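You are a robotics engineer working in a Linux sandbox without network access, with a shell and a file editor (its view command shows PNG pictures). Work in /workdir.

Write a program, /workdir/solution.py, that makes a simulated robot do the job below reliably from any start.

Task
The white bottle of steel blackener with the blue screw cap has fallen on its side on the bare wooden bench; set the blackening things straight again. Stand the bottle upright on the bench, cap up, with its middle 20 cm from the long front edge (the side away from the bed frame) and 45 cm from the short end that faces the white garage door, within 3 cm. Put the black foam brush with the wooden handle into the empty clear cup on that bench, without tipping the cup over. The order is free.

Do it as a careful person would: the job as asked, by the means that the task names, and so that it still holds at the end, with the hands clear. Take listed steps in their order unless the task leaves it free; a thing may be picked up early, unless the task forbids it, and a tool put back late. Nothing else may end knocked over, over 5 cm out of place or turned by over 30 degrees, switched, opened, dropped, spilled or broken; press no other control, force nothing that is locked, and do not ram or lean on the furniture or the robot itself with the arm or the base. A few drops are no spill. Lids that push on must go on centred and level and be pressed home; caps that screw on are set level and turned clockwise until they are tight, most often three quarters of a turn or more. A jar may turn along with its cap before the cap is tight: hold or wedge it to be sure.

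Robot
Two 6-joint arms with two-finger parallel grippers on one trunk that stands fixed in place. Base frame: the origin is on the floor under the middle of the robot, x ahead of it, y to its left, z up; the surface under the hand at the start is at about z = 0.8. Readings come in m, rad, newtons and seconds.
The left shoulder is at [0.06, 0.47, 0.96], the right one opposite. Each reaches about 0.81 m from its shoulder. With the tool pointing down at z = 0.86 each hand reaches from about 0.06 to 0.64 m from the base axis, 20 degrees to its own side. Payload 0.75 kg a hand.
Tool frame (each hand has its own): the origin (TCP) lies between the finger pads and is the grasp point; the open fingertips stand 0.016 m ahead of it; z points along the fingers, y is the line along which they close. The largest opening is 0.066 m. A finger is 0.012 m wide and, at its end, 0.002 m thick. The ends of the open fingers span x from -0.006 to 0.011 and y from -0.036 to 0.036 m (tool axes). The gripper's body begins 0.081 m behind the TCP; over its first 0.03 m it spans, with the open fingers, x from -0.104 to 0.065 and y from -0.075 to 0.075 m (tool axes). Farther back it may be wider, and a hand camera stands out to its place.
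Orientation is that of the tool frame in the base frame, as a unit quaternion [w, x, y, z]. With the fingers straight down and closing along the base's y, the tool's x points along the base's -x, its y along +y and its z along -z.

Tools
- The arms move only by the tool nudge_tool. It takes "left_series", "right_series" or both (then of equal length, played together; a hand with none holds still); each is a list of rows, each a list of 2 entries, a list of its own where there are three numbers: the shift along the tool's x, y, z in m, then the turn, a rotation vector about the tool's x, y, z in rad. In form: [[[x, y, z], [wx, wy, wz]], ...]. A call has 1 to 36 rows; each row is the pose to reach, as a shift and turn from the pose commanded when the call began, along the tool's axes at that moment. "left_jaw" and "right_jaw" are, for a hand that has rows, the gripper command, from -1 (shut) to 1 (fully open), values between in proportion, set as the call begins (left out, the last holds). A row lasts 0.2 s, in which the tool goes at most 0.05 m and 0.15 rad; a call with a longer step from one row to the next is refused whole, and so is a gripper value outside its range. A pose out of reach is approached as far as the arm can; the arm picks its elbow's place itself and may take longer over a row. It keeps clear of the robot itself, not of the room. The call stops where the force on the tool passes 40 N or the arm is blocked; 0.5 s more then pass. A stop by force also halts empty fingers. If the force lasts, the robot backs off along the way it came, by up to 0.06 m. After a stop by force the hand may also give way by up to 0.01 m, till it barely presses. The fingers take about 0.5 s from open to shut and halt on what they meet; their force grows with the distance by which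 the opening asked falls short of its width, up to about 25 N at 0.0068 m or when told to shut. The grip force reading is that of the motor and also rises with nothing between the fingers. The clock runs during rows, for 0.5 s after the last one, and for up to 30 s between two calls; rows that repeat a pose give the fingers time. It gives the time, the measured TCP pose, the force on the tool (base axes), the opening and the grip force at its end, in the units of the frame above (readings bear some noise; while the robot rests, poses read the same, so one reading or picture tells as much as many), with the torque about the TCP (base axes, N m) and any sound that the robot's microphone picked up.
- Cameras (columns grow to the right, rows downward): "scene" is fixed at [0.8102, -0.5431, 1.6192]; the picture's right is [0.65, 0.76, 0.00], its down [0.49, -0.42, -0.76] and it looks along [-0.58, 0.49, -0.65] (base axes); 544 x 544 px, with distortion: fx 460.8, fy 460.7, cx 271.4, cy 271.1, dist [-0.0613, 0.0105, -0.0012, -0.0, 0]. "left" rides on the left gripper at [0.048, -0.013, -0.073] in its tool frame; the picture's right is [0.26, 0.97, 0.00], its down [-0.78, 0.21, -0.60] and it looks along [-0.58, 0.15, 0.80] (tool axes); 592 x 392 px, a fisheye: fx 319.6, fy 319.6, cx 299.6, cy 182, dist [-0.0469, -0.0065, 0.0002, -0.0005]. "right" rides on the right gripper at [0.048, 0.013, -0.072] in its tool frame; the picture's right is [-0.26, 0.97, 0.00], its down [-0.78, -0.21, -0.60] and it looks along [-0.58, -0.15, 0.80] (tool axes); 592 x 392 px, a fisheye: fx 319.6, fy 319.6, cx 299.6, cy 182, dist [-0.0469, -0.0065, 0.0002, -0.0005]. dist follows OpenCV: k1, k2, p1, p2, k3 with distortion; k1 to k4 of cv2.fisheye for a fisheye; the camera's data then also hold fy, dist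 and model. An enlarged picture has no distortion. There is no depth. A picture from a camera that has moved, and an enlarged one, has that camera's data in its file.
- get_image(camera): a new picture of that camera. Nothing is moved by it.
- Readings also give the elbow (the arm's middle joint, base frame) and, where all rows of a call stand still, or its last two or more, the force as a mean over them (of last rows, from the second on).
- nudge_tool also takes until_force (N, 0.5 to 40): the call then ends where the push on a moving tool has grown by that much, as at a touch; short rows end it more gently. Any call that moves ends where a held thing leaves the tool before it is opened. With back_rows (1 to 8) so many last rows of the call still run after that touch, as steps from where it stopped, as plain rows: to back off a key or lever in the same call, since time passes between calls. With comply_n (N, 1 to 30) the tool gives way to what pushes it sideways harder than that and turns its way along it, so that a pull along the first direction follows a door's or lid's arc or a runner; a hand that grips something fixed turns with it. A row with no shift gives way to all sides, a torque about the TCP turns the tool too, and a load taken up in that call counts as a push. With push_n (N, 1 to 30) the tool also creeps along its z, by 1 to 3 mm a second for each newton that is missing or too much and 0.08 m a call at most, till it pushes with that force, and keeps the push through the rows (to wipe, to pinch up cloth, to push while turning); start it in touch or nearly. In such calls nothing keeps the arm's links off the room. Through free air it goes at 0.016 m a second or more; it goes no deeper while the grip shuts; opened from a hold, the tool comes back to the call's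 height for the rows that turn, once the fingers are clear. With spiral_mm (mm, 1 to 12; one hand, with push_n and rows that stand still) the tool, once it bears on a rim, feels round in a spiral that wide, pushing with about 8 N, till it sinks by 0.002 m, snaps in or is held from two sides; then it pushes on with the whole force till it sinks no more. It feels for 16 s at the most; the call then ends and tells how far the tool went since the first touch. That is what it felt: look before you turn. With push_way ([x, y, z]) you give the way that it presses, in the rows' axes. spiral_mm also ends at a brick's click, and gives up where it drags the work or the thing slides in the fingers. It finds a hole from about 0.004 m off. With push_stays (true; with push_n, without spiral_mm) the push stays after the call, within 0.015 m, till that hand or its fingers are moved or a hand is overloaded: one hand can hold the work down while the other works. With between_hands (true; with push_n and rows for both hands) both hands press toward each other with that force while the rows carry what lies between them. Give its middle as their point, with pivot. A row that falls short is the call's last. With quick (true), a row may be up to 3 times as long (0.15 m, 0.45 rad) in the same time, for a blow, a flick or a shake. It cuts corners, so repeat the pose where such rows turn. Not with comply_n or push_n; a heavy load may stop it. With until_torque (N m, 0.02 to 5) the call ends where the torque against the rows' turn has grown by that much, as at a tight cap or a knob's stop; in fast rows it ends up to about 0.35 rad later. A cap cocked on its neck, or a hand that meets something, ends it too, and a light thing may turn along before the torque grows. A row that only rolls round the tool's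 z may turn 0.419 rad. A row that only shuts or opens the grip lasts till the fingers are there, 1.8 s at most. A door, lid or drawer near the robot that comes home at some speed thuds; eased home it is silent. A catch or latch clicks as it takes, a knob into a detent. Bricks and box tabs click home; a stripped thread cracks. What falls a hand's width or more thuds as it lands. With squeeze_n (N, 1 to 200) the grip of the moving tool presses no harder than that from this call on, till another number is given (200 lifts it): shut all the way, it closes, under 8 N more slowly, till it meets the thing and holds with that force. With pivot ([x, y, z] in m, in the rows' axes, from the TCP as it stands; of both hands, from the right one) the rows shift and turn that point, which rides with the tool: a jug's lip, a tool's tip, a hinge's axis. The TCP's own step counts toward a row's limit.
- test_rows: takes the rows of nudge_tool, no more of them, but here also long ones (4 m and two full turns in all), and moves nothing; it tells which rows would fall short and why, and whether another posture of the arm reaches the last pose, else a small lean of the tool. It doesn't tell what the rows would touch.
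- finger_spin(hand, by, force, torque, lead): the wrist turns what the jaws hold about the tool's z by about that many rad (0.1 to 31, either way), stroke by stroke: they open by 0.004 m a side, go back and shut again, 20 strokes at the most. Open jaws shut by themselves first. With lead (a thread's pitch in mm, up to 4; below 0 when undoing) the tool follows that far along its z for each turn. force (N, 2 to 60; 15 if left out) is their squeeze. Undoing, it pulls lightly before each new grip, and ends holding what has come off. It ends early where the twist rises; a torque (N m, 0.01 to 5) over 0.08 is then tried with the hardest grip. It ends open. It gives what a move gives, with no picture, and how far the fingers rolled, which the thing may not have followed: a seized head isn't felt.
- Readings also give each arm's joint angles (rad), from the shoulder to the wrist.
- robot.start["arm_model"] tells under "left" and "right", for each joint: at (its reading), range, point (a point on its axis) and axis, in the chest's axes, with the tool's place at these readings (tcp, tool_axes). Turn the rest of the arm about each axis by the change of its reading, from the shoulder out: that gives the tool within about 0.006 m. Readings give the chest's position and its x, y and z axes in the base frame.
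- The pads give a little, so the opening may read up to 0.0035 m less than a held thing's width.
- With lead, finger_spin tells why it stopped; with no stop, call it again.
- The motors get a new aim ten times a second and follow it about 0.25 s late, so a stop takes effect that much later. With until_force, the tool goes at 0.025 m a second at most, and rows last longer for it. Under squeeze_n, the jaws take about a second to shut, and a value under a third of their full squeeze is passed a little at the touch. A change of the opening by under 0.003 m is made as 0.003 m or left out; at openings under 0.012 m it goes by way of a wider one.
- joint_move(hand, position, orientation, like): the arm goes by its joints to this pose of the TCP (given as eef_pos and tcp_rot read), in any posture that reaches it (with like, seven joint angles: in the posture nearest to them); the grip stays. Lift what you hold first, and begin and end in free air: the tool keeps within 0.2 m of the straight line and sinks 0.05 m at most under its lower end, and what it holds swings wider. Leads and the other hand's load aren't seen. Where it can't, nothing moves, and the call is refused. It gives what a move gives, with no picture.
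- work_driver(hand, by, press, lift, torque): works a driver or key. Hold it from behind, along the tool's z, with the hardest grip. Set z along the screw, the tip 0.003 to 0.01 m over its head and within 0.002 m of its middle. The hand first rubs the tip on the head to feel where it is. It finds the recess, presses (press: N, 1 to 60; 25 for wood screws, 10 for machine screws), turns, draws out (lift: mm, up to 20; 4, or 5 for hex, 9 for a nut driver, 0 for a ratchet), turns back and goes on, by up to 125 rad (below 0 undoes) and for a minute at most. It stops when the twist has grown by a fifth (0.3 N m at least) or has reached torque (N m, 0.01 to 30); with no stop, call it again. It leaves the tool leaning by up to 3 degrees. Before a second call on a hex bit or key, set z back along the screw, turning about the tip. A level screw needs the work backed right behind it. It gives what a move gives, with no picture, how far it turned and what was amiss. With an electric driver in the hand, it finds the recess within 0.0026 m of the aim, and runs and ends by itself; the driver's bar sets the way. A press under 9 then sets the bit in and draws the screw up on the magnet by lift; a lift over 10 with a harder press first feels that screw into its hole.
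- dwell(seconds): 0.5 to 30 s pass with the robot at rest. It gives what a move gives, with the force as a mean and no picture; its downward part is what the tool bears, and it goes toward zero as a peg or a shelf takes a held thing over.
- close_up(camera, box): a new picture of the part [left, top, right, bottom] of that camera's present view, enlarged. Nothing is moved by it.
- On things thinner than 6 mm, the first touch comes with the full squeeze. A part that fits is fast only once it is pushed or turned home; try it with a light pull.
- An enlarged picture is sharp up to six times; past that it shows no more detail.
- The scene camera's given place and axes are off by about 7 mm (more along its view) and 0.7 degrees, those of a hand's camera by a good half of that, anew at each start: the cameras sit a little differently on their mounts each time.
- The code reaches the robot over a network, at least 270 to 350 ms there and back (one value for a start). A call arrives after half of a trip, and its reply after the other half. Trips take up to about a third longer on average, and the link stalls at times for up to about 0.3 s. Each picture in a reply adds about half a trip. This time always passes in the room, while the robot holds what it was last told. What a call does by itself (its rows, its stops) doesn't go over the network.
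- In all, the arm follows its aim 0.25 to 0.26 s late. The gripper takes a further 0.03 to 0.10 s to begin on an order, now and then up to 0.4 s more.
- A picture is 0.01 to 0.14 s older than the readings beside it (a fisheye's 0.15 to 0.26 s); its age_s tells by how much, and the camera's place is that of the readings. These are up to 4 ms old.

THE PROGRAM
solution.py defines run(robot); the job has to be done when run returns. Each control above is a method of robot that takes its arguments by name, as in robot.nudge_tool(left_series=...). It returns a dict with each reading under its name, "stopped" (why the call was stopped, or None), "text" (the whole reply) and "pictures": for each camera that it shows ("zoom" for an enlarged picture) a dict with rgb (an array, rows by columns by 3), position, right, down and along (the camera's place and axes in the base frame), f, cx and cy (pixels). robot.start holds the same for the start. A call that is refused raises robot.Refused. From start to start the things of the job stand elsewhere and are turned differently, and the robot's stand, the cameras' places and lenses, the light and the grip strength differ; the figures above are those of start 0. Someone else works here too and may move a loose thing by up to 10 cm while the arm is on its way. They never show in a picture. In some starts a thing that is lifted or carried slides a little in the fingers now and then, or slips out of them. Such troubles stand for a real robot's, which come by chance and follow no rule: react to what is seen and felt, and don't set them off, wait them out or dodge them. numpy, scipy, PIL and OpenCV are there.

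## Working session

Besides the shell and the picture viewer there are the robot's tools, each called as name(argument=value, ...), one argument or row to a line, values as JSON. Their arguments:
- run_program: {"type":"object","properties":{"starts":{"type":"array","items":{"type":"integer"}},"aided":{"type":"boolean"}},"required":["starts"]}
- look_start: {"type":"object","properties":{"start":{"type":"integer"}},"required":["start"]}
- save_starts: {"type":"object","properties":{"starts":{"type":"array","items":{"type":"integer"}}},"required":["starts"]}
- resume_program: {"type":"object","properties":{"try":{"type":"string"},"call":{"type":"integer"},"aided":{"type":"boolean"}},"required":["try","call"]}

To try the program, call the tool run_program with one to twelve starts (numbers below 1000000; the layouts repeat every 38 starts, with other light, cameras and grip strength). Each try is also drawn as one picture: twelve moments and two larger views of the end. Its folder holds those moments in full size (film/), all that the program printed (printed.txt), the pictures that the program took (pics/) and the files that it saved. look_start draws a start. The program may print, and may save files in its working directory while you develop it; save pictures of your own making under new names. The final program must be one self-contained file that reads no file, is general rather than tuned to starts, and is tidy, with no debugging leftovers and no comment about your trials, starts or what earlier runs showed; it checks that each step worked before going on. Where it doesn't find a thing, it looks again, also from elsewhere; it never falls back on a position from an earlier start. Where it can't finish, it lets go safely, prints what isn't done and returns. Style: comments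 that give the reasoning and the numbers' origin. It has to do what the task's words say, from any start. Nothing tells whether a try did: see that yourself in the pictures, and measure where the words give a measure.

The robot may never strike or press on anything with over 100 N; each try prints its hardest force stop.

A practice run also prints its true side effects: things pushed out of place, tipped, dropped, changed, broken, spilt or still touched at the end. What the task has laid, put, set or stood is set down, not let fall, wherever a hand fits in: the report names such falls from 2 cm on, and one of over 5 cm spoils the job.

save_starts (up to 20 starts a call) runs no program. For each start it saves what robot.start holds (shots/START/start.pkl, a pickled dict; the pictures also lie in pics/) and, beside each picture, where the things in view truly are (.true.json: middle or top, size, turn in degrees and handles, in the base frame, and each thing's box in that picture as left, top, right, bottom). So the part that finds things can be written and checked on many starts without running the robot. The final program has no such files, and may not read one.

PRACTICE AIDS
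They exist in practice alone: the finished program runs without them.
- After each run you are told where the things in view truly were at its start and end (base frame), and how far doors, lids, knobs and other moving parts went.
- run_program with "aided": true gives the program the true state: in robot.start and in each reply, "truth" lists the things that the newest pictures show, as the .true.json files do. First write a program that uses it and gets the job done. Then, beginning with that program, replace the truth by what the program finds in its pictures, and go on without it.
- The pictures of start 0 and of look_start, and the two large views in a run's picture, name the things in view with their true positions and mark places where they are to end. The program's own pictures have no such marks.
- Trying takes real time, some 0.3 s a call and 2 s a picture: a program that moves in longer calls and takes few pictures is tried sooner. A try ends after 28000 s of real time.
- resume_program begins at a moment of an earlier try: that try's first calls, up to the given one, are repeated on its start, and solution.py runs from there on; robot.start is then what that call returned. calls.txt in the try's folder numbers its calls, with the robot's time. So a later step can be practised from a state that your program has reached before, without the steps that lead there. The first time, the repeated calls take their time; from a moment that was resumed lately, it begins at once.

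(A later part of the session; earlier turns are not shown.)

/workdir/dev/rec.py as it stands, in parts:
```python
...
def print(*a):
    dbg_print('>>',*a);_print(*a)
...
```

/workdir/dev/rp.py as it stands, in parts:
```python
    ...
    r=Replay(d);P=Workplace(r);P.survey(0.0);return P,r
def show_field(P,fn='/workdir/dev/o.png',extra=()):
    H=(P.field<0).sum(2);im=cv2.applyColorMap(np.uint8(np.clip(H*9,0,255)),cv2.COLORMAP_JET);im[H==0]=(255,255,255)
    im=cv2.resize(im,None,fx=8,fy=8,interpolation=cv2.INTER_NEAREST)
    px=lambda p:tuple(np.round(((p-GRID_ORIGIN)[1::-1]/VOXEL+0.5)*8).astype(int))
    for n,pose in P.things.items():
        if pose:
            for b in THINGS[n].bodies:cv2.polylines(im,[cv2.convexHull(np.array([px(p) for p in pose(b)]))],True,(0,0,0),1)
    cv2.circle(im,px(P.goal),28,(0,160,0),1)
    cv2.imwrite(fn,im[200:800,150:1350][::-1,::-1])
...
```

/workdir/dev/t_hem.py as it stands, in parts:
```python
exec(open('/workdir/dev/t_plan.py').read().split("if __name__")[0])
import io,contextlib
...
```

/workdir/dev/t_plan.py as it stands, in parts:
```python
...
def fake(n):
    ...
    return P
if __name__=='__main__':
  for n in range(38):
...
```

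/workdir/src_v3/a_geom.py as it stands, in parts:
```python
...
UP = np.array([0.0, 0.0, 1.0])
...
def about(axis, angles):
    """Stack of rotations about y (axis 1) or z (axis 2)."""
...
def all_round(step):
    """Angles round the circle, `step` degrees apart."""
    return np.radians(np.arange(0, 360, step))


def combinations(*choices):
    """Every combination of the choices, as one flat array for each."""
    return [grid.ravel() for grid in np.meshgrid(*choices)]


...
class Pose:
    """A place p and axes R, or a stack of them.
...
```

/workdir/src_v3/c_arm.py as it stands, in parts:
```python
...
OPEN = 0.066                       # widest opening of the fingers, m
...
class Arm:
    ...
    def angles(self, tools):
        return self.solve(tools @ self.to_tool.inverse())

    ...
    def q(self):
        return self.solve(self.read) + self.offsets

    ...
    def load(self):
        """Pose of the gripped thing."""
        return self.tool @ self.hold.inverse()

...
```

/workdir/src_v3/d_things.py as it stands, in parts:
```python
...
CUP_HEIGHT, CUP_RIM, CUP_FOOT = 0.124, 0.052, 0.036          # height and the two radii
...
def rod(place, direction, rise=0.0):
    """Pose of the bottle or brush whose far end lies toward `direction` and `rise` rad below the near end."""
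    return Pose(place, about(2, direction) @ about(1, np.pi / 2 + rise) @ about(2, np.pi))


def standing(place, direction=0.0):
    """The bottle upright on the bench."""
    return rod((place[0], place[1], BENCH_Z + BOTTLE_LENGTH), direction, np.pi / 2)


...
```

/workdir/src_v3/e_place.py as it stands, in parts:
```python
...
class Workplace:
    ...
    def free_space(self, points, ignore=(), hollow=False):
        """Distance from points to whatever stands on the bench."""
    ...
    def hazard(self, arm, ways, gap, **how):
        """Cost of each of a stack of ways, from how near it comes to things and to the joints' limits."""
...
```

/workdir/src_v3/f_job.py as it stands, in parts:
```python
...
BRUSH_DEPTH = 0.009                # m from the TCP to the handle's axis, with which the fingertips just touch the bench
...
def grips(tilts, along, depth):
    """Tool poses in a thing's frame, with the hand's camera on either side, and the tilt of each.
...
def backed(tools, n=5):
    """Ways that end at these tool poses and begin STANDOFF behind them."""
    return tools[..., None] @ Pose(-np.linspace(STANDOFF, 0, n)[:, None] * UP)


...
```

```bash
cd /workdir && cat > dev/t_hem2.py <<'EOF'
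exec(open('/workdir/dev/t_plan.py').read().split("if __name__")[0])
out=pickle.load(open('/workdir/dev/hem1.pkl','rb'))+pickle.load(open('/workdir/dev/hem2.pkl','rb'))
bad=[o for o in out if o[3]>4.5]
ims=[]
for n,p,Rm,c,txt in bad:
    P=fake(n);b=Pose(p,Rm);S=600
    im=np.full((300,300,3),230,np.uint8)
    def px(q):return (int(150-(q[1]+0.15)*S),int(290-(q[0]-0.25)*S))
    X,Y=np.meshgrid(np.arange(300),np.arange(300));pts=np.stack([0.25+(290-Y)/S,-0.15+(150-X)/S,0*X+0.815],-1)
    P.things['brush']=None;P.things['bottle']=standing(P.goal)
    for z,col in((0.815,160),(0.85,110),(0.9,60)):
        pts[...,2]=z;im[P.free_space(pts,['cup'])<0.001]=col
    cp=P.things['cup'].p
    cv2.circle(im,px(cp),int(CUP_RIM*S),(255,0,0),1);cv2.circle(im,px(cp),int(CUP_FOOT*S),(255,0,0),1)
    cv2.line(im,px(b.p),px(b((0,0,0.11))),(0,140,200),5)
    cv2.fillConvexPoly(im,np.array([px(b((0,y,z))) for y,z in((-.025,.11),(.025,.11),(.025,.175),(-.025,.175))]),(0,0,0))
    cv2.line(im,px(P.edges((0,-1.3,0))),px(P.edges((0,0,0))),(0,0,255),1)
    cv2.putText(im,'%d c%.1f'%(n,c),(3,14),0,0.5,(0,0,255))
    ims.append(cv2.resize(im,(200,200),interpolation=cv2.INTER_AREA))
while len(ims)%8:ims.append(0*ims[0])
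cv2.imwrite('/workdir/dev/o.png',np.vstack([np.hstack(ims[i:i+8]) for i in range(0,len(ims),8)]));print(len(bad))
EOF
python dev/t_hem2.py
```

```text
54
```

View /workdir/dev/o.png

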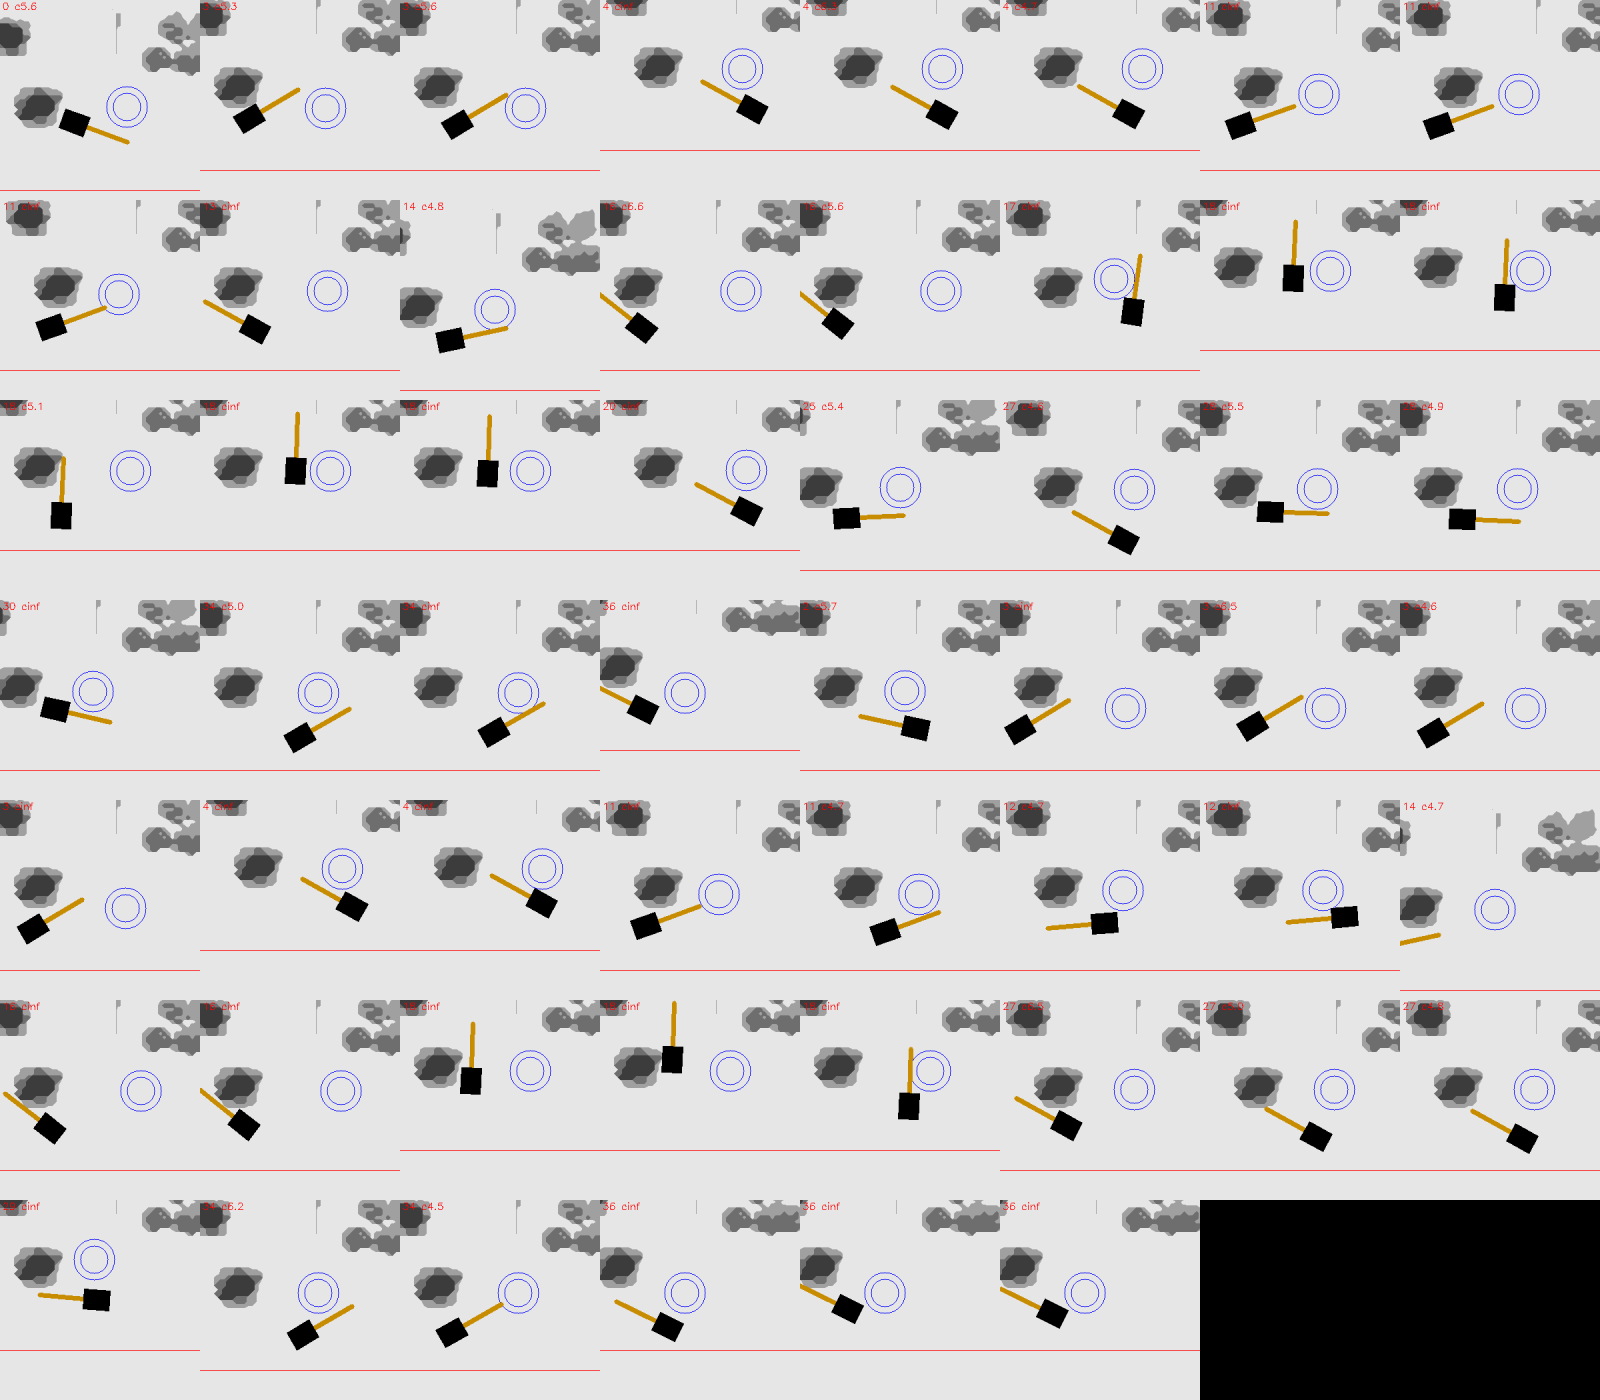

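```bash
cd /workdir && cat > dev/t_hem3.py <<'EOF'
exec(open('/workdir/dev/t_plan.py').read().split("if __name__")[0])
out=pickle.load(open('/workdir/dev/hem1.pkl','rb'))+pickle.load(open('/workdir/dev/hem2.pkl','rb'))
bad=[o for o in out if o[3]>4]
def taking(P,tools,gap):
    best=np.inf
    for arm in P.arms:
        inward=arm.angles(backed(tools))
        c=P.hazard(arm,inward,gap,ignore=['brush'],low=True);best=min(best,c.min())
    return best
res=[]
for n,p,Rm,c,txt in bad:
    P=fake(n);b=Pose(p,Rm);P.things['brush']=b;P.things['bottle']=standing(P.goal)
    r=[c]
    r.append(taking(P,b@grips(np.arange(-45,46,15),(0.025,0.055,0.085),BRUSH_DEPTH)[0],0.04))
    r.append(taking(P,b@grips(np.arange(-60,61,15),(0.01,0.025,0.055,0.085,0.1),BRUSH_DEPTH)[0],0.03))
    r.append(taking(P,b@grips(np.arange(-60,61,15),(0.125,0.14,0.155),BRUSH_DEPTH)[0],OPEN))
    g=grips(np.arange(-60,61,15),(0.01,0.025,0.055,0.085,0.1),BRUSH_DEPTH)[0]
    r.append(min(taking(P,b@Pose((0,0,0),about(2,np.radians(a)))@g,0.028) for a in(-20,20)))
    az,sl,ro=combinations(all_round(30),np.radians([45,60,75,90]),all_round(45))
    for z in(0.14,0.03):
        r.append(taking(P,rod(b((0,0,z)),az,sl)@Pose(-0.016*UP,about(2,ro)),0.0))
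    res.append(r);print(n,np.round(r,1),flush=True)
res=np.array(res);print('   now, handle, handle+, foam, rolled, press foam, press handle');print('inf',np.isinf(res).sum(0),'>2',(res>2).sum(0),'>1',(res>1).sum(0))
for name,cols in(('handle+ foam',[2,3]),('+rolled',[2,3,4]),('handle+press foam',[1,5]),('handle+press both',[1,5,6])):
    m=res[:,cols].min(1);print(name,np.isinf(m).sum(),(m>2).sum(),(m>1).sum())
EOF
python dev/t_hem3.py
```

```text
0 [5.6 3.1 2.1 inf 1.4 0.  0.2]
3 [5.3 2.8 2.8 inf 1.3 0.3 0.8]
3 [5.6 3.  3.  1.6 0.1 0.  0.9]
4 [inf inf 2.4 0.3 2.8 0.  0.2]
4 [6.3 2.9 1.3 0.4 0.8 0.  0. ]
4 [4.7 2.3 2.3 1.  0.1 0.  0. ]
11 [4.1 1.5 1.4 0.8 0.  0.  2.6]
11 [inf inf 2.5 0.3 1.5 0.  0.4]
11 [inf inf 2.4 0.2 1.5 0.  0.7]
11 [inf inf 3.  1.  1.  0.  0.5]
13 [4.1 1.3 0.5 0.  0.1 0.  0.4]
13 [inf inf 1.5 0.2 1.1 0.  1.1]
14 [4.8 2.1 2.1 0.9 0.1 0.  2.8]
16 [6.6 3.5 1.9 0.8 0.6 0.  0.4]
16 [5.6 2.6 2.2 1.5 0.2 0.  0.2]
17 [inf inf inf 0.2 3.9 0.1 1.3]
18 [inf inf inf 2.  2.3 0.2 inf]
18 [inf inf inf 0.3 inf 0.  inf]
18 [5.1 2.3 0.6 0.  0.5 0.  2.2]
18 [inf inf inf inf inf 1.1 inf]
18 [inf inf inf 1.3 inf 0.2 inf]
20 [inf inf 2.4 0.7 1.3 0.  0. ]
25 [5.4 2.7 1.1 1.1 0.  0.  0.5]
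25 [4.5 1.9 0.6 0.2 0.  0.  0. ]
27 [4.6 2.4 2.2 0.3 0.  0.  0. ]
27 [4.2 1.1 0.9 0.  0.  0.  0. ]
28 [5.5 2.8 2.8 1.9 0.3 0.  1.7]
28 [4.9 2.2 0.7 1.2 0.  0.  0.1]
28 [4.1 1.5 0.3 0.8 0.  0.  0.1]
30 [inf inf 1.7 inf 2.1 0.1 0.8]
34 [5.  2.3 0.7 0.  0.6 0.  0.5]
34 [inf inf 1.5 0.  1.4 0.  2.7]
36 [4.4 2.8 2.8 4.1 0.5 0.1 0.1]
36 [inf inf inf inf  1.  0.  2.]
2 [5.7 3.2 3.1 0.8 0.2 0.  0. ]
3 [inf inf 1.8 0.4 1.3 0.  1.8]
3 [6.5 3.8 2.9 1.3 0.2 0.  0.5]
3 [4.6 2.  0.8 0.  0.4 0.  0. ]
3 [inf inf 2.  0.3 1.2 0.  0.1]
4 [inf inf inf 0.4 4.4 0.  0.2]
4 [inf inf inf 2.1 inf 0.1 0.1]
7 [4.1 0.8 0.5 0.  0.  0.  0. ]
11 [inf inf 3.1 0.8 1.2 0.  0.2]
11 [4.7 2.  0.6 0.5 0.4 0.  2.1]
12 [4.7 1.4 0.9 2.5 0.  0.  0. ]
12 [inf inf 1.9 1.4 0.  0.1 0. ]
14 [4.7 2.2 1.  0.  0.5 0.  0.4]
16 [inf inf 2.4 0.7 1.9 0.  1.7]
16 [inf inf inf 1.2 1.1 0.  1.1]
18 [4.2 1.2 0.6 0.  0.2 0.  1.4]
18 [inf inf 3.3 inf 3.2 0.2 inf]
18 [inf inf inf inf inf 1.8 inf]
18 [inf inf inf 0.1 inf 0.  inf]
27 [6.5 3.4 2.8 1.1 0.5 0.  0.2]
27 [5.  2.4 2.4 1.3 0.  0.  0.5]
27 [4.8 2.3 2.3 0.6 0.  0.  0.1]
29 [inf inf inf 1.5 0.5 0.  0.7]
34 [6.2 2.9 1.2 0.  1.  0.  0.4]
34 [4.6 1.9 1.  0.3 0.  0.  0.3]
36 [inf inf inf inf 0.  0.  0.1]
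36 [inf inf inf inf 1.  0.1 2.3]
36 [inf inf inf inf 0.2 0.1 0.9]
   now, handle, handle+, foam, rolled, press foam, press handle
inf [29 29 15 10  6  0  7] >2 [62 52 37 13 12  0 14] >1 [62 61 49 27 26  2 21]
handle+ foam 6 11 25
+rolled 2 4 11
handle+press foam 0 0 2
handle+press both 0 0 2
```

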